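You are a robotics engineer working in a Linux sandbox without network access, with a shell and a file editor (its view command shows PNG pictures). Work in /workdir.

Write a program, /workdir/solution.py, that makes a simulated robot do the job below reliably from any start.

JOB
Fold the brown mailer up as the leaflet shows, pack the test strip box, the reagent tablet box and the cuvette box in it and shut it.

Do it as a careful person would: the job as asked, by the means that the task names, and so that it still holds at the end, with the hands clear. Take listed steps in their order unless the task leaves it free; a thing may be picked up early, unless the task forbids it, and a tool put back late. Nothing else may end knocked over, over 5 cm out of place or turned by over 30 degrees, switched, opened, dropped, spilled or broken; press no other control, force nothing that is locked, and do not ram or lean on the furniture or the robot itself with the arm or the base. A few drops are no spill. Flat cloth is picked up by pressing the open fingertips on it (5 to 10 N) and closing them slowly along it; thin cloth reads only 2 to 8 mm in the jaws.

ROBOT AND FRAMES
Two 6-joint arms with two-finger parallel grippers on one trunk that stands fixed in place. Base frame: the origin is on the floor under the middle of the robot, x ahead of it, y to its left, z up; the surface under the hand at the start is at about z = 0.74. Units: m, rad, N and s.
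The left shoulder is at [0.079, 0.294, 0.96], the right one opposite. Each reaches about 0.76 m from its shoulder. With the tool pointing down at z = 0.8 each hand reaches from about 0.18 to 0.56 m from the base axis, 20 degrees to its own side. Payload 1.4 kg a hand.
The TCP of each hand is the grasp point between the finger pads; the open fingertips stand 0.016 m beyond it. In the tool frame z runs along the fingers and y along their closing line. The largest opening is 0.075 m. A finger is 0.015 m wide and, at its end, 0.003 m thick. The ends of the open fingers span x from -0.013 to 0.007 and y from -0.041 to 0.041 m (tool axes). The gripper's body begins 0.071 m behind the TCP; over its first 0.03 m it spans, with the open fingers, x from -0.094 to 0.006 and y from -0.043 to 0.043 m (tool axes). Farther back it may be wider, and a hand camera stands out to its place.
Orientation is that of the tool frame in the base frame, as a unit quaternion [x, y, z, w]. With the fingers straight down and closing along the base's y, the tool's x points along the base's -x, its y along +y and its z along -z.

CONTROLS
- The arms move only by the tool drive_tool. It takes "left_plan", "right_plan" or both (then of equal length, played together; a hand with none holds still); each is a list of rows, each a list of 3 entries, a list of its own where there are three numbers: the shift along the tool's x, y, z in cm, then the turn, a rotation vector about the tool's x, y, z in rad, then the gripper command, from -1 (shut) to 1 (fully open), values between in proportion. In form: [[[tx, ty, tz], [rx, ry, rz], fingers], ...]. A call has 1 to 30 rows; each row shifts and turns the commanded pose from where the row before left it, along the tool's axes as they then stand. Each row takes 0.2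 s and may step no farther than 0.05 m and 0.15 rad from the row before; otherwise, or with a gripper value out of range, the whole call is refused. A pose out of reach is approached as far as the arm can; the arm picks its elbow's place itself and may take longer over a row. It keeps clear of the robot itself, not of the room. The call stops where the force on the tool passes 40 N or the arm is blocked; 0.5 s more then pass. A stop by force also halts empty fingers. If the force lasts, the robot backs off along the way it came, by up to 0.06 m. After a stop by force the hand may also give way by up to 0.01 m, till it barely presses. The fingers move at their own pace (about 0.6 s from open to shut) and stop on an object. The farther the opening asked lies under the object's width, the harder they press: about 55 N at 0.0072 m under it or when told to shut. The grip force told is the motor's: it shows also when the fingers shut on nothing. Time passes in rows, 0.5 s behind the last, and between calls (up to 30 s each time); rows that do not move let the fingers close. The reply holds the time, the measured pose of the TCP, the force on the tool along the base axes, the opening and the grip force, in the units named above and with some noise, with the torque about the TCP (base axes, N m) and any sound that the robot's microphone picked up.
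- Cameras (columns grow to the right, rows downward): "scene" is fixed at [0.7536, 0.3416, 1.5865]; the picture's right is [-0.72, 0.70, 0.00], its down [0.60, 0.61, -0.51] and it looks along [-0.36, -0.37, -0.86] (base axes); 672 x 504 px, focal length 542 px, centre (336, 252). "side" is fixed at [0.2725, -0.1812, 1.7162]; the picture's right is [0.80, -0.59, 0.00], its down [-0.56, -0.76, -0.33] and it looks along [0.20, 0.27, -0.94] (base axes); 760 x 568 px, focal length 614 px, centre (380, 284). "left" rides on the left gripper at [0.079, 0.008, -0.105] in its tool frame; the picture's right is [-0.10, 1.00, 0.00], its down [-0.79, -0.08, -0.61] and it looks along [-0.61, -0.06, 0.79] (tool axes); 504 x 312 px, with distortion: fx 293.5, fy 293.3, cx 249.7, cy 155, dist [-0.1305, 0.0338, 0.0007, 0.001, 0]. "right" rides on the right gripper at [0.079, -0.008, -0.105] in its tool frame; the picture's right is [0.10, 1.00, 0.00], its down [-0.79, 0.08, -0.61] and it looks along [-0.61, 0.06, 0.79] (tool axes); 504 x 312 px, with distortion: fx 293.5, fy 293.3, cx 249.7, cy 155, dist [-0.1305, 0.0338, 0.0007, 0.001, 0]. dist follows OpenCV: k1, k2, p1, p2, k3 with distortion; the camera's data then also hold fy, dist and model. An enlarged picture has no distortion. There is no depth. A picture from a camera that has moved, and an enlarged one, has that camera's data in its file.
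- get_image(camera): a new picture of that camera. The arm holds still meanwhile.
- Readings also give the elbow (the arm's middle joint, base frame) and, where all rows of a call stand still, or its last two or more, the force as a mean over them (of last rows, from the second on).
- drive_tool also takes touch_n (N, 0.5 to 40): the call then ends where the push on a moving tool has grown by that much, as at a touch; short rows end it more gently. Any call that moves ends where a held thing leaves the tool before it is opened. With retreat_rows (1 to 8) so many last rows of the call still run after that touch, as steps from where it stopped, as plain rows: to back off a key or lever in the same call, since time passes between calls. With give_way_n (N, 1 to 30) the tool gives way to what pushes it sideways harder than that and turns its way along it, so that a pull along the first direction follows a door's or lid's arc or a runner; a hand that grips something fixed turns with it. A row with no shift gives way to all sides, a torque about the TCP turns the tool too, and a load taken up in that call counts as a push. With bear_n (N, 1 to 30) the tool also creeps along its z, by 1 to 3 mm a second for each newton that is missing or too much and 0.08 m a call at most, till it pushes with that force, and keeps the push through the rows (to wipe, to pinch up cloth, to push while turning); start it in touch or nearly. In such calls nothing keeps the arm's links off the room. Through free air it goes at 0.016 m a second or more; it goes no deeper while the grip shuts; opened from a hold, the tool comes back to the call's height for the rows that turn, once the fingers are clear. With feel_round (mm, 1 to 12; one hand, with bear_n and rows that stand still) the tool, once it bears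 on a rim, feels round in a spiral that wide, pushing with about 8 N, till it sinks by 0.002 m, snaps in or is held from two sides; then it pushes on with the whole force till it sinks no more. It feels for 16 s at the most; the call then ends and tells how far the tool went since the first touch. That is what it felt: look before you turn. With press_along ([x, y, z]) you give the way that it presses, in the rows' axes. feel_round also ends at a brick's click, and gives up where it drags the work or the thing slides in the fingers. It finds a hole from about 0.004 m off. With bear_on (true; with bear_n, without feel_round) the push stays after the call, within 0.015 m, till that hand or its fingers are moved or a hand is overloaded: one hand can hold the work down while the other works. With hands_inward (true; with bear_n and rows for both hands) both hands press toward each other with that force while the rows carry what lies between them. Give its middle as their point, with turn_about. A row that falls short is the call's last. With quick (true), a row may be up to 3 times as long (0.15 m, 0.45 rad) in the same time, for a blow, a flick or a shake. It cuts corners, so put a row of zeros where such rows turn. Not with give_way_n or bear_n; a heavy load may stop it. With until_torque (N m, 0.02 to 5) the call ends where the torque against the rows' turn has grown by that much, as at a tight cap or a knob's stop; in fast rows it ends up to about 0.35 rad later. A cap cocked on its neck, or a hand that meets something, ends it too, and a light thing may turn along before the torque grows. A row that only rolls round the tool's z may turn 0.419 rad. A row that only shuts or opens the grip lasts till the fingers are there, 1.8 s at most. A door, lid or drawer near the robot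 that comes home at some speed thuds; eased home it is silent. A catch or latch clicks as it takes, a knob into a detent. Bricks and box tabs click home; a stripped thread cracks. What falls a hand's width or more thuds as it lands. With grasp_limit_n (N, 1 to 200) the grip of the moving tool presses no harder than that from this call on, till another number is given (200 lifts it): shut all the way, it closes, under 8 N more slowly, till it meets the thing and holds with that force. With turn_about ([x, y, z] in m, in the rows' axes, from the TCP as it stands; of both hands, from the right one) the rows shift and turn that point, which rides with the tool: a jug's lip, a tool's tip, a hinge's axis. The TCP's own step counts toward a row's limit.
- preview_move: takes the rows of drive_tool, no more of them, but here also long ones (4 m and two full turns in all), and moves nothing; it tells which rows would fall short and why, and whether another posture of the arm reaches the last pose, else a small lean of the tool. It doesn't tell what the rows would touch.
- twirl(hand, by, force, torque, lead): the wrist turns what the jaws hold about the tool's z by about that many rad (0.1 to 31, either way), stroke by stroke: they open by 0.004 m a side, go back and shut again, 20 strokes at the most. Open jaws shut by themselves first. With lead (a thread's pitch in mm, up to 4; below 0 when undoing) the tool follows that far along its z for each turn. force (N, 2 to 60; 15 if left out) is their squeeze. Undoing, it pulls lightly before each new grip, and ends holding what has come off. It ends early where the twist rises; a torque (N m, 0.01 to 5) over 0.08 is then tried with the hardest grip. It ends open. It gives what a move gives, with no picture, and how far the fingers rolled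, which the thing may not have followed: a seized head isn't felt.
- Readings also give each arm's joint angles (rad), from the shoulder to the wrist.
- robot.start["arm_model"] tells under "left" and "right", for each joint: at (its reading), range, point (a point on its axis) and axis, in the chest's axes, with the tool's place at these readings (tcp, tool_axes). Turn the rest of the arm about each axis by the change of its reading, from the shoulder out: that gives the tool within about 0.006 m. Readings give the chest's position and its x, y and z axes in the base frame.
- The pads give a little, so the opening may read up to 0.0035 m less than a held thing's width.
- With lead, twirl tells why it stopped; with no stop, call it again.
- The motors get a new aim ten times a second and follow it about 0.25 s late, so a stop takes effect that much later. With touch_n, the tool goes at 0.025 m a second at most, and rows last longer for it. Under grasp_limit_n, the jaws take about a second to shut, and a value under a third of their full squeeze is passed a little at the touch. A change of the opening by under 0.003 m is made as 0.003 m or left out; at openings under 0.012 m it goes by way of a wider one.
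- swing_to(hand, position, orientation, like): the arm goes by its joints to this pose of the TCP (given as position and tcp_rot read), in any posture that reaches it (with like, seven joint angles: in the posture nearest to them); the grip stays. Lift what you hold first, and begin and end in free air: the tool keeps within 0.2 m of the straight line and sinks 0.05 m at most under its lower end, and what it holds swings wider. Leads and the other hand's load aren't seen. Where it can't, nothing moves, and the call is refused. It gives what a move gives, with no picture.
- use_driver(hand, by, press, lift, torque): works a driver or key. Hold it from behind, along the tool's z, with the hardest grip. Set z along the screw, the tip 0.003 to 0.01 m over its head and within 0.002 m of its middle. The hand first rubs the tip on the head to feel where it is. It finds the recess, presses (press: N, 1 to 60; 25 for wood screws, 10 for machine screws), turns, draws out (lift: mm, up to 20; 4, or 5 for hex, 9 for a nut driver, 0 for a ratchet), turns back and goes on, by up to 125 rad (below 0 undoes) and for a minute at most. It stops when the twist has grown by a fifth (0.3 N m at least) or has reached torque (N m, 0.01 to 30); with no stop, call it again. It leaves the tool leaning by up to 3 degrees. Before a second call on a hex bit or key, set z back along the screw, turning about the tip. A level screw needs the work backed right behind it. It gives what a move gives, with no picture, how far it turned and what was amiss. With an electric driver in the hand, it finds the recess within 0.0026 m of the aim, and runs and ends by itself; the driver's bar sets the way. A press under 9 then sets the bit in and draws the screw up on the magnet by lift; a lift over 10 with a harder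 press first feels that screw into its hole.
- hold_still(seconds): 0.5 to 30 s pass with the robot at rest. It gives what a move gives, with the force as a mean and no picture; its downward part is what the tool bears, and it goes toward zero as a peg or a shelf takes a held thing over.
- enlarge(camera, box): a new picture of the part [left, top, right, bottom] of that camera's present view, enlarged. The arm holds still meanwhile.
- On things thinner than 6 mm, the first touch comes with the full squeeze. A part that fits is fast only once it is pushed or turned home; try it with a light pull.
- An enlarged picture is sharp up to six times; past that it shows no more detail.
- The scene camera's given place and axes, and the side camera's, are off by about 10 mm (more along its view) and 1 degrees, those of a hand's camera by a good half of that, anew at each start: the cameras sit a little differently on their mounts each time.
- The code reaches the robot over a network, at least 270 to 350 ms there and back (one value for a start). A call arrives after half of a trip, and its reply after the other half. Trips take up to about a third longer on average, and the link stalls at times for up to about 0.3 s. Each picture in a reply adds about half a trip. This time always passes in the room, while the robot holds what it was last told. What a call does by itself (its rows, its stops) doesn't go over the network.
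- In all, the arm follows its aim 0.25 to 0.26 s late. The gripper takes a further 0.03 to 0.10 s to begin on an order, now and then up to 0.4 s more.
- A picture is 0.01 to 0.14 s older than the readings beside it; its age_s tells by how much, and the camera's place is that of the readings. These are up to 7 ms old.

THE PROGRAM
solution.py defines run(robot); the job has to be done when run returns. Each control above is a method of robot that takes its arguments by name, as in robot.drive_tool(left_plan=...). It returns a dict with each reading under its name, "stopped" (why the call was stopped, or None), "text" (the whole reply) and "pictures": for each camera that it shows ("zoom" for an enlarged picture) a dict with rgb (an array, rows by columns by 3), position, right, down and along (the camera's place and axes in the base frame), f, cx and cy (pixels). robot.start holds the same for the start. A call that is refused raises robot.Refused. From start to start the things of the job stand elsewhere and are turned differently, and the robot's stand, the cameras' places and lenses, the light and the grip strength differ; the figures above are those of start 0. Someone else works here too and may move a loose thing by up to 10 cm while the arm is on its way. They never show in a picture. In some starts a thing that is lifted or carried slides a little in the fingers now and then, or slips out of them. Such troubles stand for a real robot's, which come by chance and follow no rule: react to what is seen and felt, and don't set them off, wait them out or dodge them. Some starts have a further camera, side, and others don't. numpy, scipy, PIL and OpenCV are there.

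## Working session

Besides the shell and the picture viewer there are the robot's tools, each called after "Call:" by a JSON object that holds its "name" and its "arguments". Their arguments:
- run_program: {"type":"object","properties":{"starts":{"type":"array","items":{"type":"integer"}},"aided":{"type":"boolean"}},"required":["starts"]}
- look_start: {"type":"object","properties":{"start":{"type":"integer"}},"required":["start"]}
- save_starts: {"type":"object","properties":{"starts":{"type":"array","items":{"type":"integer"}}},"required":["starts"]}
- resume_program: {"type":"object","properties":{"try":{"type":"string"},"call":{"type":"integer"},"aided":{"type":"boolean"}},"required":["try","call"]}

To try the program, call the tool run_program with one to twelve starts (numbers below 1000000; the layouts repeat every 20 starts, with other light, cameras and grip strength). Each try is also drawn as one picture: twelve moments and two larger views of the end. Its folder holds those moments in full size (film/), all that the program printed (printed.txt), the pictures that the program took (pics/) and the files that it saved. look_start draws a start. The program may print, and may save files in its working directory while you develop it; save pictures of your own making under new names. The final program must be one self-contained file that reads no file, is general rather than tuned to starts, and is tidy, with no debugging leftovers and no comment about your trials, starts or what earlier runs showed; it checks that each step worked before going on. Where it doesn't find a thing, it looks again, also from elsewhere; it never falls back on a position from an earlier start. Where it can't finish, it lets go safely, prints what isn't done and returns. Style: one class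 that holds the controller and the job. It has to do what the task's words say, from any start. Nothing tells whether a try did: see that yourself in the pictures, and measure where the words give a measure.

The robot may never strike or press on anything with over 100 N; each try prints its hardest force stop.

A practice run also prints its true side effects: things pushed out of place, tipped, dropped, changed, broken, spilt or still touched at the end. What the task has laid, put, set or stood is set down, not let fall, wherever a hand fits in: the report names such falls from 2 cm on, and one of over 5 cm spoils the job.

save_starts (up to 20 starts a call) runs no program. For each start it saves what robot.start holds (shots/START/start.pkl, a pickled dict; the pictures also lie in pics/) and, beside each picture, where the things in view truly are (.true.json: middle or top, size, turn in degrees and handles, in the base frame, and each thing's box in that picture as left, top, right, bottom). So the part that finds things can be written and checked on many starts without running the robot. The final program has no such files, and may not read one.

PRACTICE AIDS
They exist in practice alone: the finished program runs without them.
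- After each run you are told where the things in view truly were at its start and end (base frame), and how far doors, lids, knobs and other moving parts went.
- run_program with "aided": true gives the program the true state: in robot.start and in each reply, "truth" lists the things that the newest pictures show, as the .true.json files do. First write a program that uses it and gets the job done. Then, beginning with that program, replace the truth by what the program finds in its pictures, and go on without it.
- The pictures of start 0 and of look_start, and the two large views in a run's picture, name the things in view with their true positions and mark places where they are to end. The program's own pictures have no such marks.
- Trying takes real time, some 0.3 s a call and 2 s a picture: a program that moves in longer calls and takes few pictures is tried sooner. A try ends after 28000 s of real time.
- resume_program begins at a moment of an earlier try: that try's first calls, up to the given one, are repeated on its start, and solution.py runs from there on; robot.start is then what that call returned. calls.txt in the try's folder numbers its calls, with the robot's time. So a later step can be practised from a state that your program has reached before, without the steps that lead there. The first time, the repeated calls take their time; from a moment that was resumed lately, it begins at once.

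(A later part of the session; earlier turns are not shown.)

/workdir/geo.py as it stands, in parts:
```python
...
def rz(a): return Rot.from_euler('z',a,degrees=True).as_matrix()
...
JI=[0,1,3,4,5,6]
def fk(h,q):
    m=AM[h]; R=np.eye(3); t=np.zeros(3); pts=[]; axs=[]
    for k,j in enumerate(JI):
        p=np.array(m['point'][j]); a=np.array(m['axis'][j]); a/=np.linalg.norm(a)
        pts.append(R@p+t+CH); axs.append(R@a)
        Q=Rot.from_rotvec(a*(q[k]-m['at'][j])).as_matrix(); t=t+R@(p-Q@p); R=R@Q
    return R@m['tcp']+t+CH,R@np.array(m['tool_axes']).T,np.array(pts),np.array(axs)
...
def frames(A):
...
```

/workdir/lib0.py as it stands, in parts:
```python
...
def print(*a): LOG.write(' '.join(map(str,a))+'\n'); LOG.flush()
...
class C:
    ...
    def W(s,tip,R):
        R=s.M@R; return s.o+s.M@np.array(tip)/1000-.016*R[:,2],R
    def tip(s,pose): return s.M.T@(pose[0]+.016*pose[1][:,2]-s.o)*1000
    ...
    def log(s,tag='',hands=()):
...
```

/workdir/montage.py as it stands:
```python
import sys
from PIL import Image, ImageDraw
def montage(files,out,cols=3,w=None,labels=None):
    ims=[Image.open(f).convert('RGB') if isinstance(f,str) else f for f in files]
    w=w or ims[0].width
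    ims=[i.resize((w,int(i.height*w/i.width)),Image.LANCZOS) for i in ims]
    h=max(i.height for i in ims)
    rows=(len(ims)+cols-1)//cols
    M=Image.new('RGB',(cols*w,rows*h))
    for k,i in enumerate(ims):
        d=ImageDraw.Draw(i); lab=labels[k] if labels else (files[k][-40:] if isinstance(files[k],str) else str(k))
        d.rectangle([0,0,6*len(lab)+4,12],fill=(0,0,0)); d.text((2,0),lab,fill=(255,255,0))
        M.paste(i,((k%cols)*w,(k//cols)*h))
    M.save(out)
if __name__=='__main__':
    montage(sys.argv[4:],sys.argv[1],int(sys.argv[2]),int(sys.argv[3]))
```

```bash
cd /workdir && cat > vis.py <<'EOF'
import numpy as np, cv2
from scipy.spatial.transform import Rotation as Rot
from geo import PAN as PAN0, frames, rz
PAN={k:list(v) for k,v in PAN0.items()}
def project(cam,P):
    "P in camera axes"
    x=P[:,:2]/np.maximum(P[:,2:],1e-3); d=cam.get('dist')
    if d is not None:
        r=np.minimum((x**2).sum(1,keepdims=True),1.6); a,b=x[:,:1],x[:,1:]
        x=x*(1+d[0]*r+d[1]*r*r)+np.c_[2*d[2]*a*b+d[3]*(r+2*a*a),d[2]*(r+2*b*b)+2*d[3]*a*b]
    return x*[cam['f'],cam.get('fy',cam['f'])]+[cam['cx'],cam['cy']]
def samples(step=4.):
    out={}
    for n,(par,pv,ax,O) in PAN.items():
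        O=np.array(O,float); P=[];T=[]
        for a,b in zip(O,np.roll(O,-1,0)):
            L=np.linalg.norm(b-a); k=max(1,int(round(L/step))); t=(np.arange(k)+.5)/k
            P.append(a+np.outer(t,b-a)); T.append(np.tile((b-a)/L,(k,1)))
        P=np.concatenate(P);T=np.concatenate(T)
        out[n]=(np.r_[np.c_[P,P[:,0]*0],np.c_[P,P[:,0]*0+3]],np.tile(np.c_[T,T[:,0]*0],(2,1)))
    return out
SM=samples()
def chroma(rgb):
    f=cv2.GaussianBlur(rgb.astype(np.float32),(0,0),.7); return (f[...,0]-f[...,2])/(f[...,0]+f[...,2]+12),f.mean(2)
def look(im,q): return cv2.remap(im,q[...,0].astype(np.float32),q[...,1].astype(np.float32),cv2.INTER_LINEAR,borderMode=cv2.BORDER_CONSTANT)
def silhouette(cam,R,t,A={}):
    "R,t: M(mm) -> camera. returns points(M), pixels, outward normals, mask"
    F=frames(A); h,w=cam['rgb'].shape[:2]; S=4; mask=np.zeros((h*S,w*S),np.uint8); PP=[];TT=[]
    for n in PAN:
        P=SM[n][0]@F[n][0].T+F[n][1]; PP.append(P); TT.append(SM[n][1]@F[n][0].T)
        O=np.array(PAN[n][3],float); O=np.r_[np.c_[O,O[:,0]*0],np.c_[O,O[:,0]*0+3]]@F[n][0].T+F[n][1]
        c=np.r_[P,O]@R.T+t; c=c[c[:,2]>15]
        if len(c)>2: cv2.fillConvexPoly(mask,cv2.convexHull(np.clip((project(cam,c)+.5)*S,-2e4,2e4).astype(np.int32)),1)
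    P=np.concatenate(PP);T=np.concatenate(TT); c=P@R.T+t; q=project(cam,c); d=project(cam,c+T@R.T*.5)-q
    n=d[:,::-1]*[1,-1]/(np.linalg.norm(d,axis=1,keepdims=True)+1e-9)
    def m(k): return look(mask,((q+n*k+.5)*S-.5)[None])[0]
    fl=m(2)>m(-2); n[fl]*=-1
    ok=(c[:,2]>20)&(m(.7)==0)&(m(3)==0)&(m(5)==0)&(m(-2)>0)&(m(-5)>0)&(q>5).all(1)&(q<[w-6,h-6]).all(1)
    return P[ok],q[ok],n[ok],mask[S//2::S,S//2::S]
def match(sig,q,n,rng,win=4):
    s=np.arange(-rng-win,rng+win+.1,.5); prof=look(sig,q[:,None]+n[:,None]*s[None,:,None]); k=2*win
    cs=np.cumsum(np.pad(prof,((0,0),(1,0))),1); i=np.arange(k,len(s)-k)
    a=(cs[:,i]-cs[:,i-k])/k; b=-(cs[:,i+k+1]-cs[:,i+1])/k
    sc=a+b-.3*(s[i]/rng)**2; sc[(a<.35)|(b<.35)]=-9; j=sc.argmax(1); r=np.arange(len(q)); ok=sc[r,j]>.8
    j=i[j]; nb=prof[r[:,None],j[:,None]+np.arange(-3,4)]
    return s[j]+nb.sum(1)*.25,ok
def signal(cam,block=None):
    c,y=chroma(cam['rgb']); lit=y>np.percentile(y,60)*.8
    hi=np.median(c[lit&(c>.08)]); lo=np.median(c[lit&(c<-.08)]) if (lit&(c<-.08)).sum()>200 else -hi
    sig=np.clip((c-(hi+lo)/2)/((hi-lo)*.3),-1,1)
    if block is not None: sig[block]=0
    return sig.astype(np.float32)
def fitcam(cam,R,t,block=None,A={},sr=.08,st=15.):
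    sig=signal(cam,block); x=np.zeros(6); piv=np.array([0,0,145.])
    def pose(x): Q=Rot.from_rotvec(x[:3]).as_matrix(); return Q@R,Q@(t-piv)+piv+x[3:]
    pr=np.array([1/sr]*3+[1/st]*3)
    for rng in (36,24,16,10,6,4,3,3):
        Rk,tk=pose(x); P,q,n,mask=silhouette(cam,Rk,tk,A)
        if len(P)<10: return None
        s,ok=match(sig,q,n,rng); P,n,z=P[ok],n[ok],(q+n*s[:,None])[ok]
        def res(x): Rk,tk=pose(x); return ((project(cam,P@Rk.T+tk)-z)*n).sum(1)
        for it in range(4):
            r=res(x); J=np.stack([(res(x+e*h)-r)/h for e,h in zip(np.eye(6),[1e-4]*3+[1e-2]*3)],1)
            sc=max(rng/3/(1+it*.5),.7); w=1/(1+(r/sc)**2)/sc**2/4
            Hs=J.T@(J*w[:,None])+np.diag(pr**2); x=x-np.linalg.solve(Hs,J.T@(w*r)+pr**2*x)
    r=res(x); g=np.abs(r)<1.5
    return dict(R=pose(x)[0],t=pose(x)[1],x=x,P=P[g],n=n[g],z=z[g],r=r[g],cov=np.linalg.inv(Hs),N=len(q),q=q)
def campose(cam,o,M):
    Rc=np.array([cam['right'],cam['down'],cam['along']]); return Rc@M,Rc@(o-np.array(cam['position']))*1000
def fingermask(cam):
    y=cv2.GaussianBlur(cam['rgb'].astype(np.float32).max(2),(0,0),1); d=(y<.22*np.percentile(y,85)).astype(np.uint8); d[:105]=0
    d[-3:]=1; n,l=cv2.connectedComponents(d); return cv2.dilate((l==l[-1,250]).astype(np.uint8),np.ones((7,7)))>0
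EOF
cat > cal1.py <<'EOF'
from vis import *
import pickle,time
from PIL import Image
from montage import montage
np.set_printoptions(precision=1,suppress=True,linewidth=200)
for st in (16,3,11):
    d=pickle.load(open(f'runs/018_start{st}/cal.pkl','rb')); t=[t for t in d['start']['truth'] if t['name']=='brown mailer'][0]
    o=np.array([*t['centre'][:2],.74]); M=rz(t['yaw']+90); ims=[];t0=time.time()
    for i,s in enumerate(d['shots']):
        cam=s['pic']; R,tt=campose(cam,o,M); f=fitcam(cam,R,tt,fingermask(cam)); s['fit']=f
        im=cam['rgb'].copy()
        if f:
            for p in f['q']: cv2.circle(im,tuple(np.round(p).astype(int)),1,(255,0,0),-1)
            for p in f['z']: cv2.circle(im,tuple(np.round(p).astype(int)),1,(0,255,0),-1)
            Rc=R@M.T
            if st==16: print(i,s['h'][0],len(f['r']),f['N'],'%.2f'%f['r'].std(),'rot(base)',-np.degrees(Rc.T@f['x'][:3]),'tip(base)',-Rc.T@f['x'][3:],'sd',np.degrees(np.sqrt(np.diag(f['cov'])[:3])),np.sqrt(np.diag(f['cov'])[3:]))
        ims.append(Image.fromarray(im)); del cam['rgb']
    pickle.dump((o,M,d['start']['arm_model'],d['shots']),open(f'v/cal{st}.pkl','wb'))
    if st==16: montage(ims[3:15],'v/s.png',4,480)
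    print(time.time()-t0)
EOF
python3 cal1.py
```

```text
0 l 240 339 0.42 rot(base) [ 0.1 -0.8 -2.4] tip(base) [ 0.7 -1.4  4.3] sd [0.1 0.2 0.1] [1.2 0.5 0.5]
1 l 245 340 0.54 rot(base) [ 0.1 -0.8 -2.3] tip(base) [ 1.  -0.7  4.4] sd [0.2 0.2 0.1] [1.2 0.6 0.5]
2 l 242 340 0.54 rot(base) [ 0.2 -0.7 -2.3] tip(base) [ 1.1 -0.7  4.3] sd [0.1 0.2 0.1] [1.2 0.5 0.5]
3 l 197 292 0.42 rot(base) [ 0.7 -0.5 -2. ] tip(base) [-1.3 -0.5  5.9] sd [0.1 0.2 0.1] [0.6 0.4 0.5]
4 l 215 293 0.40 rot(base) [-0.  -1.4 -1.9] tip(base) [0.7 1.9 4.7] sd [0.1 0.2 0.1] [0.6 0.4 0.9]
5 l 136 176 0.48 rot(base) [ 0.5 -0.6 -2.4] tip(base) [-2.4  1.4  5.9] sd [0.2 0.3 0.1] [0.7 0.6 1. ]
6 l 104 116 0.37 rot(base) [ 1.  -0.7 -1.6] tip(base) [-3.8 -0.3  6.1] sd [0.4 0.7 0.1] [1.  1.  2.5]
7 l 135 142 0.41 rot(base) [ 1.2 -0.8 -1.9] tip(base) [-3.3  1.4  3.5] sd [0.3 0.4 0.1] [0.7 0.6 1.4]
8 l 173 287 0.46 rot(base) [-0.1 -0.2 -2.4] tip(base) [ 0.2 -1.   4.6] sd [0.2 0.2 0.1] [0.7 0.7 0.3]
9 l 124 317 0.61 rot(base) [-0.   0.2 -2.3] tip(base) [-0.1 -0.8  6.1] sd [0.2 0.1 0.1] [0.3 0.3 0.4]
10 l 126 254 0.52 rot(base) [ 2.1  0.1 -2.4] tip(base) [-0.  -0.1  7.1] sd [1.2 0.6 0.2] [1.8 3.1 2.6]
11 l 83 162 0.51 rot(base) [-2.3 -1.4 -0.7] tip(base) [-0.2  4.6  0.2] sd [1.2 1.  0.3] [2.7 3.3 2.7]
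12 l 186 212 0.34 rot(base) [ 0.6 -1.3 -2. ] tip(base) [0.2 3.8 4.2] sd [0.2 0.4 0.1] [1.9 0.6 1.3]
13 l 139 185 0.56 rot(base) [ 0.9  0.6 -2.9] tip(base) [1.4 1.2 4.9] sd [0.3 0.6 0.1] [1.4 0.6 0.9]
14 l 158 266 0.51 rot(base) [ 0.4 -0.9 -2.2] tip(base) [0.9 0.3 5.4] sd [0.2 0.2 0.1] [0.7 0.5 0.5]
15 l 235 342 0.41 rot(base) [ 0.1 -0.8 -2.4] tip(base) [ 0.6 -1.7  3.8] sd [0.1 0.2 0.1] [1.2 0.5 0.4]
16 r 220 310 0.47 rot(base) [-2.8  2.9  1.2] tip(base) [  5.1 -15.9  -3.2] sd [0.1 0.2 0.1] [1.  0.6 0.5]
17 r 184 303 0.43 rot(base) [-3.2  3.   1.1] tip(base) [  5.  -15.7  -2.2] sd [0.2 0.2 0.1] [1.1 0.8 0.6]
18 r 206 308 0.43 rot(base) [-3.1  3.   1.1] tip(base) [  5.2 -16.   -2.3] sd [0.2 0.2 0.1] [1.  0.7 0.6]
19 r 175 263 0.50 rot(base) [-3.5  3.3  0.9] tip(base) [  3.2 -18.9  -4.1] sd [0.1 0.1 0.1] [0.4 0.4 0.7]
20 r 202 294 0.48 rot(base) [-0.3  3.6  0.7] tip(base) [ 1.4 -6.3 -2.3] sd [0.2 0.1 0.1] [0.4 0.4 0.7]
21 r 111 151 0.45 rot(base) [-1.7  4.   1.1] tip(base) [  0.7 -11.   -9.1] sd [0.3 0.2 0.1] [0.3 0.9 1.4]
22 r 85 111 0.48 rot(base) [-1.6  2.8  1.4] tip(base) [ -1.6 -11.   -9.4] sd [0.5 0.5 0.3] [0.5 0.9 2.9]
23 r 140 164 0.42 rot(base) [-2.7  3.8  0.8] tip(base) [  4.7 -12.8 -11.9] sd [0.3 0.2 0.1] [0.5 0.5 0.6]
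24 r 190 361 0.54 rot(base) [-2.2  3.9  1.1] tip(base) [  7.  -14.4  -2.3] sd [0.1 0.2 0.1] [0.6 0.4 0.3]
25 r 114 252 0.54 rot(base) [-1.6  4.7  1.2] tip(base) [ 5.1 -9.3 -2.2] sd [0.1 0.1 0.1] [0.3 0.3 0.4]
26 r 90 253 0.42 rot(base) [-4.7  2.9  1.4] tip(base) [ 14.7 -19.4  -3.5] sd [1.4 0.4 0.3] [1.5 3.8 2.7]
27 r 78 150 0.41 rot(base) [-2.6  3.5  0.7] tip(base) [ 10.5 -13.2  -0.7] sd [1.6 1.1 0.5] [2.7 4.  5. ]
28 r 187 237 0.26 rot(base) [-2.1  3.9  1.2] tip(base) [  7.  -10.3  -7.2] sd [0.1 0.1 0.1] [0.5 0.5 1.8]
29 r 129 210 0.58 rot(base) [-4.1  2.7  1. ] tip(base) [  6.9 -15.   -4.7] sd [0.2 0.5 0.1] [1.6 0.5 0.4]
30 r 117 202 0.37 rot(base) [-2.   3.8  1. ] tip(base) [ -1.1 -12.4  -3.9] sd [0.9 0.2 0.3] [0.6 2.  0.9]
31 r 219 304 0.49 rot(base) [-3.   2.9  1.2] tip(base) [  4.8 -16.   -2.6] sd [0.2 0.2 0.1] [1.1 0.7 0.6]
3.9550914764404297
2.452960729598999
2.37797474861145
```

View /workdir/v/s.png

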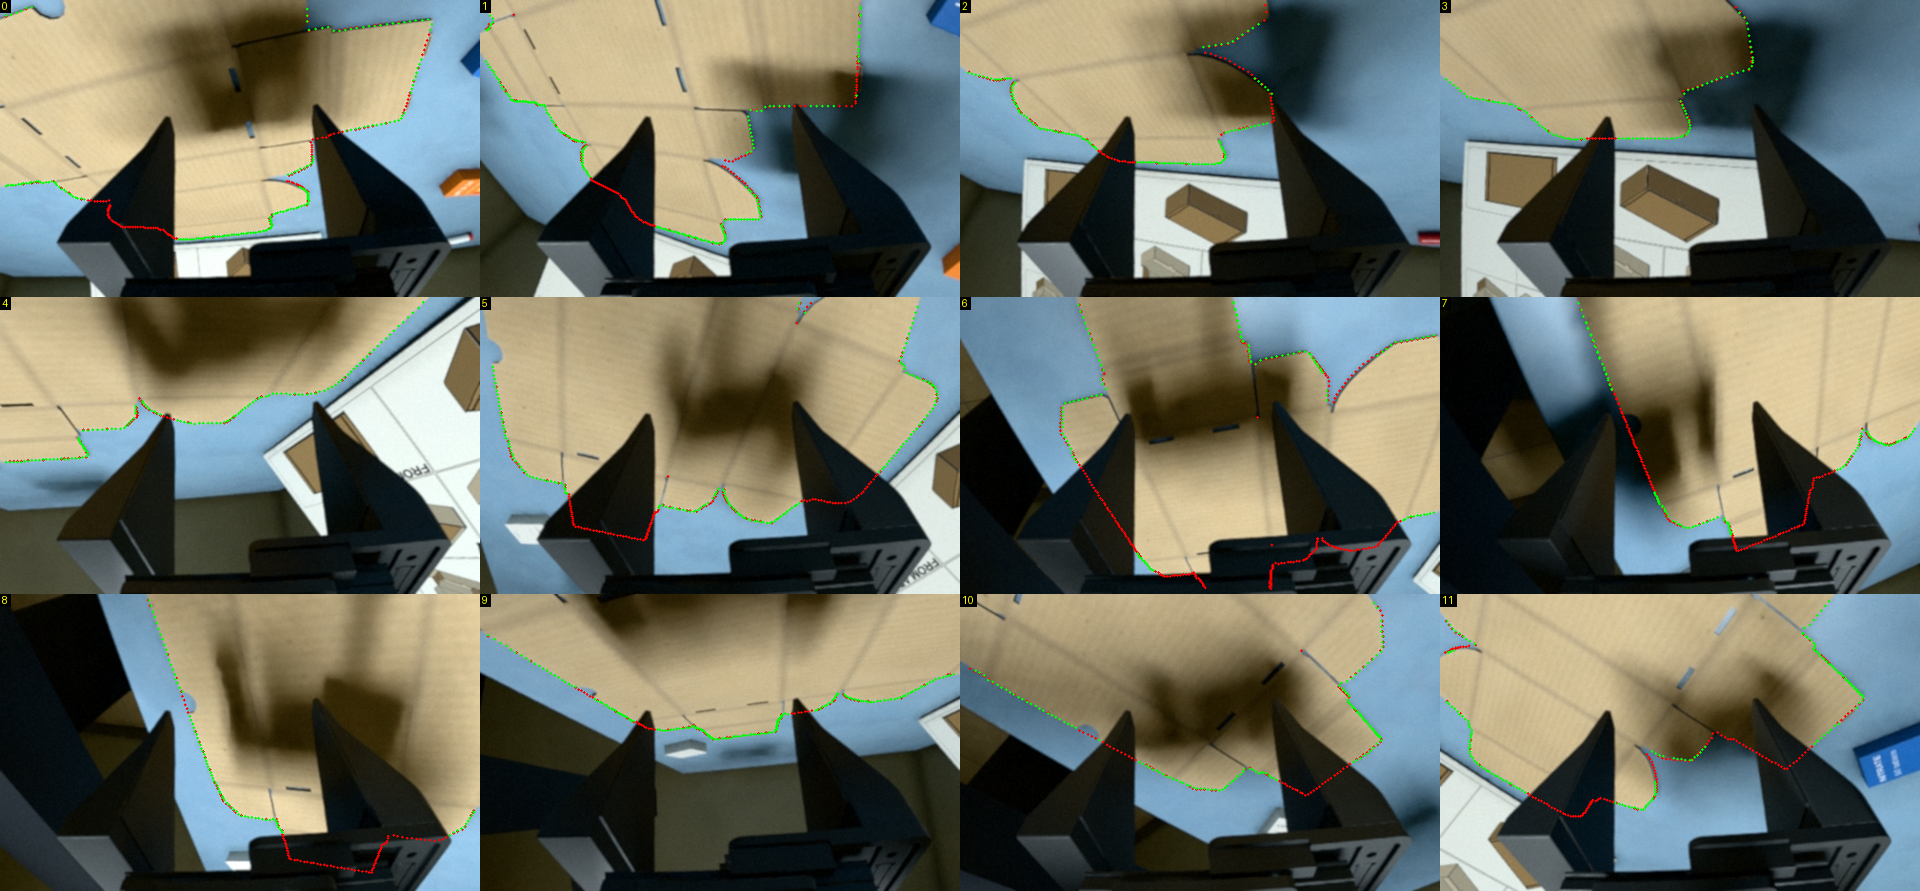

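```bash
cd /workdir && cat > cal2.py <<'EOF'
import pickle,numpy as np,geo,sys
from geo import *
from scipy.optimize import least_squares
np.set_printoptions(precision=1,suppress=True,linewidth=200)
def grav(h,q):
    P,R,pts,ax=fk(h,q); com=[(0.7,P+R@[-.035,0,-.085]),(.4,(pts[4]+pts[5])/2),(.4,pts[4]),(1.,(pts[2]+pts[3])/2+(pts[3]-pts[2])*.1),(1.4,(pts[1]+pts[2])/2)]
    n=[5,5,4,3,2,1]
    return np.array([sum(np.cross(c-pts[j],[0,0,-9.81*m])@ax[j] for m,c in com[:[5,5,4,3,2,1][j]]) for j in range(6)])
DATA=[]
for st in (16,3,11):
    o,M,AM,shots=pickle.load(open(f'v/cal{st}.pkl','rb'))
    for h in ('left','right'):
        geo.AM[h]=AM[h]; D=[]
        for s in shots:
            if s['h']!=h or not s['fit']: continue
            f=s['fit']; q=np.array(s['r'][h+'_joint angles'])[JI]; p=np.array(s['r'][h+'_position']); R=Rot.from_quat(s['r'][h+'_tcp_rot']).as_matrix()
            P,Q,pts,ax=fk(h,q); cam=s['pic']; Rc=np.array([cam['right'],cam['down'],cam['along']]); piv=cam['position']+.145*Rc[2]
            # x = -(Rc w, Rc v*1000)
            J=np.r_[-Rc@ax.T,-Rc@np.cross(ax,piv-pts).T*1000]
            C=f['cov']*2+np.diag([np.radians(.1)**2]*3+[.4**2]*3); W=np.linalg.cholesky(np.linalg.inv(C)).T
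            D.append(dict(J=J,x=f['x'],W=W,C=C,tau=grav(h,q),q=q,Rc=Rc,fk=(P-p)*1000,p=p,R=R))
        DATA.append((st,h,D))
pickle.dump(DATA,open('v/caldata.pkl','wb'))
def fit(D,feat,prior,show=False):
    A=[];b=[]
    for d in D:
        mount=np.eye(6); mount[3:,:3]=np.array([[0,145,0],[-145,0,0],[0,0,0]])
        A.append(np.c_[mount,d['J']@feat(d)])
    pr=np.r_[[np.radians(.5)]*3,[4]*3,prior]; w=np.ones(len(D))
    for it in range(5):
        AA=np.concatenate([k*d['W']@a for k,d,a in zip(w,D,A)]+[np.diag(1/pr)]); bb=np.concatenate([k*d['W']@d['x'] for k,d in zip(w,D)]+[pr*0])
        z=np.linalg.lstsq(AA,bb,rcond=None)[0]; chi=np.array([np.sum((d['W']@(d['x']-a@z))**2) for d,a in zip(D,A)]); w=1/np.sqrt(1+chi/20)
    if show:
        for d,a,c in zip(D,A,chi): e=d['x']-a@z; print('   ',np.degrees(d['Rc'].T@e[:3]),d['Rc'].T@e[3:],'%.0f'%c,d['tau'])
    return z,chi
if __name__=='__main__':
  for st,h,D in DATA:
    print(st,h,'fk err',np.abs([d['fk'] for d in D]).max(0))
    for name,feat,prior in (('off',lambda d:np.eye(6),[.05]*6),('off+c',lambda d:np.c_[np.eye(6),np.diag(d['tau'])],[.05]*6+[.01,.01,.01,.03,.05,.05]),
        ('off+sgn',lambda d:np.c_[np.eye(6),np.diag(np.tanh(d['tau']/.05))],[.05]*6+[.02]*6)):
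        z,chi=fit(D,feat,prior,show=(name=='off' and st==16 and h=='right'))
        print('  ',name,'chi',np.median(chi).round(1),np.sort(chi)[-3:],'mount',np.degrees(z[:3]),z[3:6],'joints',np.degrees(z[6:12]),np.degrees(z[12:]))
EOF
python3 cal2.py
```

```text
16 left fk err [0.6 0.7 0.4]
   off chi 4.3 [14.1 34.8 63.6] mount [0.3 0.3 0.2] [ 1.2 -3.9  5.2] joints [ 0.2  0.2  0.2 -0.4  0.6 -2. ] []
   off+c chi 4.3 [14.7 26.4 54.1] mount [0.2 0.4 0.2] [ 1.2 -3.4  4.2] joints [ 0.2  0.  -0.3 -0.4  0.6 -2. ] [-0.  -0.   0.1  0.3 -0.3 -1.6]
   off+sgn chi 3.5 [13.9 23.6 26.2] mount [0.3 0.4 0.2] [ 1.3 -3.8  5. ] joints [ 0.2  0.2  0.1 -0.7  0.6 -2. ] [-0.   0.   0.   0.4 -0.1 -0.4]
16 right fk err [0.5 0.6 0.7]
    [ 0.   0.  -0.1] [-1.1 -0.1  0.9] 6 [ 0.   9.   5.3  0.2  0.  -0. ]
    [ 0.4 -0.1  0. ] [-1.1 -0.4  0. ] 8 [ 0.   9.   5.3  0.2  0.  -0. ]
    [ 0.3 -0.1 -0. ] [-1.2 -0.1  0.1] 7 [ 0.   9.   5.3  0.2  0.  -0. ]
    [-0.  -0.6  0.1] [2.8 4.8 0.5] 138 [ 0.   7.   4.6  0.5 -0.1 -0. ]
    [-0.5 -0.4 -0. ] [ 1.1 -5.3 -3.6] 193 [ 0.   8.2  4.5  0.3  0.3 -0. ]
    [-0.5 -0.7 -0.4] [ 2.9 -4.4 -2.1] 167 [ 0.   9.6  5.2  0.8  0.1 -0. ]
    [-0.3  0.5 -0.7] [ 2.6 -6.3 -4. ] 239 [ 0.  11.5  5.5  0.8  0.1 -0. ]
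    [-0.2 -0.9 -0.2] [ 1.4 -0.4 -2.8] 81 [ 0.  12.2  5.8  1.   0.1  0. ]
    [-0.4 -0.2  0. ] [-4.1 -0.1 -3.5] 100 [ 0.  11.7  5.3  0.2 -0.   0. ]
    [-0.9 -0.5 -0.1] [-1.9  2.  -0.6] 37 [ 0.   8.3  4.6  0.2 -0.1 -0. ]
    [ 0.1 -0.8 -0.4] [-5.  13.3  0.5] 170 [ 0.   8.3  4.6  0.4 -0.2  0. ]
    [ 0.1 -0.1  0.2] [-6.8  3.7 -2.6] 95 [ 0.  11.   4.7 -0.2  0.1 -0. ]
    [-0.1 -1.  -0.5] [ 0.6  5.8 -0.2] 100 [ 0.   7.9  4.7  0.8  0.3 -0. ]
    [-0.   0.3  0.1] [-3.4  5.4 -2.1] 115 [ 0.  11.2  5.2  0.2 -0.1  0. ]
    [-0.3 -0.8 -0.1] [ 0.3 -3.  -1.9] 40 [ 0.   8.4  5.   0.3  0.2 -0. ]
    [ 0.2 -0.  -0.1] [-0.9 -0.1  0.4] 4 [ 0.   9.   5.3  0.2  0.  -0. ]
   off chi 97.6 [169.9 193.4 239.4] mount [ 0.5 -0.3 -0.4] [ 4.  -0.  -4.2] joints [-1.2  2.9 -3.9  5.7  0.6 -2.4] []
   off+c chi 35.5 [100.4 129.5 134.2] mount [ 0.5 -0.4 -0.3] [ 3.4  1.1 -4.7] joints [-1.3  4.8 -4.6  6.1  0.8 -2.4] [-0.  -0.2 -0.   1.1 -4.4 -0.4]
   off+sgn chi 62.9 [129.7 163.5 206.9] mount [ 0.6 -0.4 -0.3] [ 3.4 -0.1 -5. ] joints [-1.2  2.5 -3.5  5.5  1.  -2.3] [-0.   0.4 -0.6  0.6 -0.7 -0.8]
3 left fk err [0.6 0.5 0.6]
   off chi 107.3 [388.2 487.1 919.2] mount [0.2 0.1 0.1] [  0.2  -4.1 -11.8] joints [-2.5  4.4 -5.1  7.4 -0.4 -0.1] []
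   off+c chi 46.3 [163.8 365.8 545.6] mount [0.5 0.4 0.3] [ -0.2  -3.7 -11.9] joints [-2.2  7.3 -7.2  8.   0.1  0.2] [ 0.  -0.3  0.2  1.1 -4.3  1.6]
   off+sgn chi 83.5 [210.8 401.  421.2] mount [0.6 0.2 0.1] [  1.6  -4.1 -14.1] joints [-2.3  3.7 -4.6  7.4  0.2  0.3] [-0.   0.6 -0.7  0.8 -1.   0.7]
3 right fk err [0.6 0.6 0.6]
   off chi 8.2 [22.5 36.2 42. ] mount [0.1 0.3 0.2] [ 2.   1.3 -5.4] joints [ 1.   0.5 -0.3 -0.2  2.4 -2.1] []
   off+c chi 10.4 [30.9 30.9 34.6] mount [0.1 0.2 0.2] [ 2.   1.2 -5.1] joints [ 1.   0.9 -0.7 -0.2  2.5 -2.1] [ 0.  -0.   0.1  0.  -0.7 -0.5]
   off+sgn chi 7.9 [21.6 27.1 35.1] mount [0.1 0.2 0.2] [ 1.9  1.4 -5.6] joints [ 1.   0.4 -0.3 -0.4  2.5 -2.1] [ 0.   0.1 -0.   0.3 -0.  -0.3]
11 left fk err [0.6 0.5 0.4]
   off chi 11.6 [25.2 39.9 63.8] mount [-0.3  0.4  0.2] [-0.4 -2.7  4.3] joints [ 1.8  0.7 -0.6 -0.6  4.5 -2.5] []
   off+c chi 6.8 [25.5 26.5 45.8] mount [-0.2  0.4  0.2] [-0.3 -2.3  4.4] joints [ 1.8  1.1 -0.6 -0.5  4.5 -2.5] [-0.  -0.  -0.1  0.3 -0.9 -0.1]
   off+sgn chi 11.2 [20.5 23.1 33.3] mount [-0.2  0.4  0.2] [-0.1 -2.3  4. ] joints [ 1.8  0.6 -0.6 -0.8  4.5 -2.5] [-0.   0.1 -0.1  0.4 -0.1 -0.1]
11 right fk err [0.5 0.4 0.4]
   off chi 5.0 [13.5 17.3 20.3] mount [ 0.4 -0.   0.1] [-3.5  2.9 -0.9] joints [-0.5 -0.2  0.7 -1.  -0.8  0.9] []
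   off+c chi 5.8 [10.4 14.1 19.6] mount [ 0.3 -0.   0.1] [-3.5  3.4 -2.3] joints [-0.6 -0.7  0.2 -1.1 -0.7  0.9] [ 0.   0.   0.1  0.2  0.5 -0.8]
   off+sgn chi 5.1 [13.2 13.4 14.7] mount [ 0.4 -0.   0.1] [-3.5  3.1 -1.1] joints [-0.5 -0.2  0.6 -1.2 -0.7  0.9] [-0.  -0.   0.1  0.2  0.   0. ]
```

```bash
cd /workdir && cat > cal3.py <<'EOF'
import pickle,numpy as np,geo
from geo import *
DATA=pickle.load(open('v/caldata.pkl','rb'))
def cols(d,h):
    o={}; Rc=d['Rc']; piv=d['p']+d['R']@[0,0,.016]; sh=np.array([.06,.3 if h=='left' else -.3,.92])
    for j in range(6):
        o[f'gain{j+1}']=d['J'][:,j]*(d['q'][j]-[0,.4,1.5,1.2,1.57,0][j])*.05
        o[f'quad{j+1}']=d['J'][:,j]*(d['q'][j]-[0,.4,1.5,1.2,1.57,0][j])**2*.05
        o[f'tau{j+1}']=d['J'][:,j]*d['tau'][j]*[.01,.01,.01,.03,.1,.1][j]
    for k in range(3):
        e=np.eye(3)[k]; o['bt'+'xyz'[k]]=np.r_[0,0,0,-Rc@e*15]; o['br'+'xyz'[k]]=np.r_[-Rc@e,-Rc@np.cross(e,piv-sh)*1000]*.05
        t=d['R']@e; o['tt'+'xyz'[k]]=np.r_[0,0,0,-Rc@t*15]; o['tr'+'xyz'[k]]=np.r_[-Rc@t,0,0,0]*.05
    return o
def fit(D,h,names):
    mount=np.eye(6); mount[3:,:3]=np.array([[0,145,0],[-145,0,0],[0,0,0]]); mount=mount*np.r_[[np.radians(.5)]*3,[4]*3]
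    A=[np.column_stack([mount,d['J']*.05]+[cols(d,h)[n] for n in names]) for d in D]; w=np.ones(len(D)); n=A[0].shape[1]
    for it in range(4):
        z=np.linalg.lstsq(np.concatenate([k*d['W']@a for k,d,a in zip(w,D,A)]+[np.eye(n)]),np.concatenate([k*d['W']@d['x'] for k,d in zip(w,D)]+[np.zeros(n)]),rcond=None)[0]
        chi=np.array([np.sum((d['W']@(d['x']-a@z))**2) for d,a in zip(D,A)]); w=1/np.sqrt(1+chi/20)
    return (20*np.log(1+chi/20)).sum()+z@z,z,chi
if __name__=='__main__':
  for st,h,D in DATA:
    names=[]; print(st,h,'base %.0f'%fit(D,h,[])[0])
    for k in range(4):
        sc=sorted((fit(D,h,names+[n])[0],n) for n in cols(D[0],h) if n not in names); names.append(sc[0][1]); c,z,chi=fit(D,h,names)
        print('   ',[(n,round(s)) for s,n in sc[:3]],'J',z[6:12]*2.86,np.round(z[12:],2).tolist())
EOF
python3 cal3.py
```

```text
16 left base 119
    [('bry', 73), ('quad1', 102), ('gain1', 104)] J [ 0.3  1.3 -0.1 -0.4  0.2 -1.9] [-0.33]
    [('tau4', 62), ('quad1', 67), ('btx', 67)] J [ 0.2  1.1 -0.1 -0.4  0.1 -1.9] [-0.33, 0.24]
    [('quad5', 52), ('gain5', 54), ('tau5', 55)] J [ 0.2  1.1 -0.1 -0.3 -0.  -2. ] [-0.37, 0.32, 0.37]
    [('gain1', 49), ('quad1', 49), ('btx', 50)] J [ 0.3  1.1 -0.1 -0.3 -0.  -2. ] [-0.35, 0.27, 0.42, -0.07]
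16 right base 485
    [('btx', 131), ('gain1', 346), ('quad1', 360)] J [-0.1  0.4  0.7  3.8  0.1 -1.3] [1.36]
    [('bry', 82), ('brx', 109), ('gain1', 126)] J [-0.1  1.7  0.3  3.9 -0.4 -1.3] [1.3, -0.36]
    [('tau4', 71), ('gain4', 71), ('quad4', 76)] J [-0.2  1.6  0.   4.1 -0.4 -1.4] [1.22, -0.39, 0.27]
    [('gain5', 60), ('tau5', 60), ('quad5', 63)] J [-0.2  1.6  0.1  4.2 -0.6 -1.4] [1.28, -0.44, 0.34, -0.23]
3 left base 592
    [('btx', 200), ('gain1', 470), ('quad1', 486)] J [-0.7  1.   0.6  5.8 -0.8  1.6] [1.85]
    [('brx', 114), ('bry', 146), ('bty', 177)] J [-0.4  0.4  0.8  5.8 -1.7  1.9] [1.99, 0.43]
    [('gain3', 99), ('tau3', 101), ('bty', 106)] J [-0.3  0.1  1.4  5.4 -1.6  2. ] [2.08, 0.41, -0.1]
    [('btz', 91), ('tau4', 91), ('gain4', 92)] J [-0.3 -0.3  1.4  5.7 -1.6  2. ] [2.12, 0.38, -0.12, -0.29]
3 right base 148
    [('bry', 95), ('bty', 127), ('gain1', 130)] J [ 1.1  1.7 -0.5 -0.2  1.9 -2. ] [-0.34]
    [('bty', 71), ('tau4', 86), ('gain1', 87)] J [ 0.7  1.5 -0.1 -0.2  2.  -2.4] [-0.34, 0.25]
    [('quad5', 65), ('tau4', 67), ('btz', 67)] J [ 0.7  1.5 -0.2 -0.1  1.9 -2.4] [-0.37, 0.25, 0.28]
    [('tau4', 57), ('gain1', 61), ('gain4', 62)] J [ 0.6  1.4 -0.2 -0.1  1.8 -2.4] [-0.39, 0.23, 0.39, 0.21]
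11 left base 169
    [('bry', 118), ('btx', 134), ('gain1', 137)] J [ 1.8  1.8 -0.8 -0.7  4.  -2.4] [-0.38]
    [('bty', 93), ('gain4', 95), ('gain3', 97)] J [ 1.4  1.5 -0.3 -0.6  4.1 -2.8] [-0.37, -0.27]
    [('btx', 76), ('tau4', 82), ('gain4', 83)] J [ 1.6  1.1  0.2 -0.7  4.1 -2.7] [-0.31, -0.26, 0.18]
    [('btz', 69), ('gain5', 70), ('tau5', 70)] J [ 1.6  0.8  0.1 -0.3  4.1 -2.7] [-0.34, -0.29, 0.2, -0.27]
11 right base 98
    [('bry', 78), ('brx', 81), ('tau3', 89)] J [-0.5  0.5  0.7 -1.2 -1.   1.1] [-0.23]
    [('tau3', 69), ('btx', 70), ('btz', 72)] J [-0.4  0.4  0.1 -1.3 -0.9  1.1] [-0.23, 0.25]
    [('gain5', 58), ('tau5', 59), ('brx', 62)] J [-0.4  0.5 -0.1 -1.3 -1.   1.1] [-0.3, 0.33, -0.2]
    [('tau4', 52), ('gain4', 52), ('bty', 55)] J [-0.4  0.4 -0.1 -1.2 -1.1  1.1] [-0.33, 0.3, -0.28, 0.2]
```

```bash
cd /workdir
cat > mos.py <<'EOF'
from vis import *
import pickle
from PIL import Image
S=4; us=np.arange(-125,285,1/S); vs=np.arange(0,235,1/S); U,V=np.meshgrid(us,vs)
acc=np.zeros(U.shape+(3,),np.float32); W=np.zeros(U.shape,np.float32)
for st in (16,3,11):
    d=pickle.load(open(f'runs/018_start{st}/cal.pkl','rb')); shots=pickle.load(open(f'v/cal{st}.pkl','rb'))[3]
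    for s0,s in zip(d['shots'],shots):
        f=s['fit']; cam=s0['pic']
        if not f or len(f['r'])<110: continue
        ok=(~cv2.dilate(fingermask(cam).astype(np.uint8),np.ones((9,9))).astype(bool)).astype(np.float32); ok[:4]=0;ok[:,:4]=0;ok[:,-4:]=0
        C=-f['R'].T@f['t']
        for k in (1,-1):
            P=np.c_[U.ravel(),k*V.ravel(),np.full(U.size,3.)]; c=P@f['R'].T+f['t']; q=project(cam,c).reshape(U.shape+(2,))
            dist=np.linalg.norm(P-C,axis=1); w=((C[2]/dist)**6*(150/dist)**4*(c[:,2]>30)*(np.hypot(c[:,0],c[:,1])<1.15*c[:,2])).reshape(U.shape)*look(ok,q)
            acc+=look(cam['rgb'].astype(np.float32),q)*w[...,None]; W+=w
im=np.clip(acc/(W[...,None]+1e-9)*1.3,0,255).astype(np.uint8); np.save('v/mos.npy',im)
EOF
python3 mos.py; cat > mos2.py <<'EOF'
from vis import *
from PIL import Image
im=np.load('v/mos.npy').copy(); S=4
for n in PAN:
    O=(np.array(PAN[n][3],float)-[-125,0])*S; cv2.polylines(im,[np.round(O*8).astype(np.int32)],True,(255,0,0),1,cv2.LINE_AA,3)
for u in range(-120,285,20): cv2.putText(im,str(u),((u+125)*S,935),0,.4,(0,0,0)); cv2.line(im,((u+125)*S,915),((u+125)*S,940),(0,0,0))
for v in range(0,235,20): cv2.putText(im,str(v),(0,v*S),0,.4,(0,0,0)); cv2.line(im,(0,v*S),(25,v*S),(0,0,0))
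Image.fromarray(im).save('v/s.png')
EOF
python3 mos2.py
```

```text
(no output)
```

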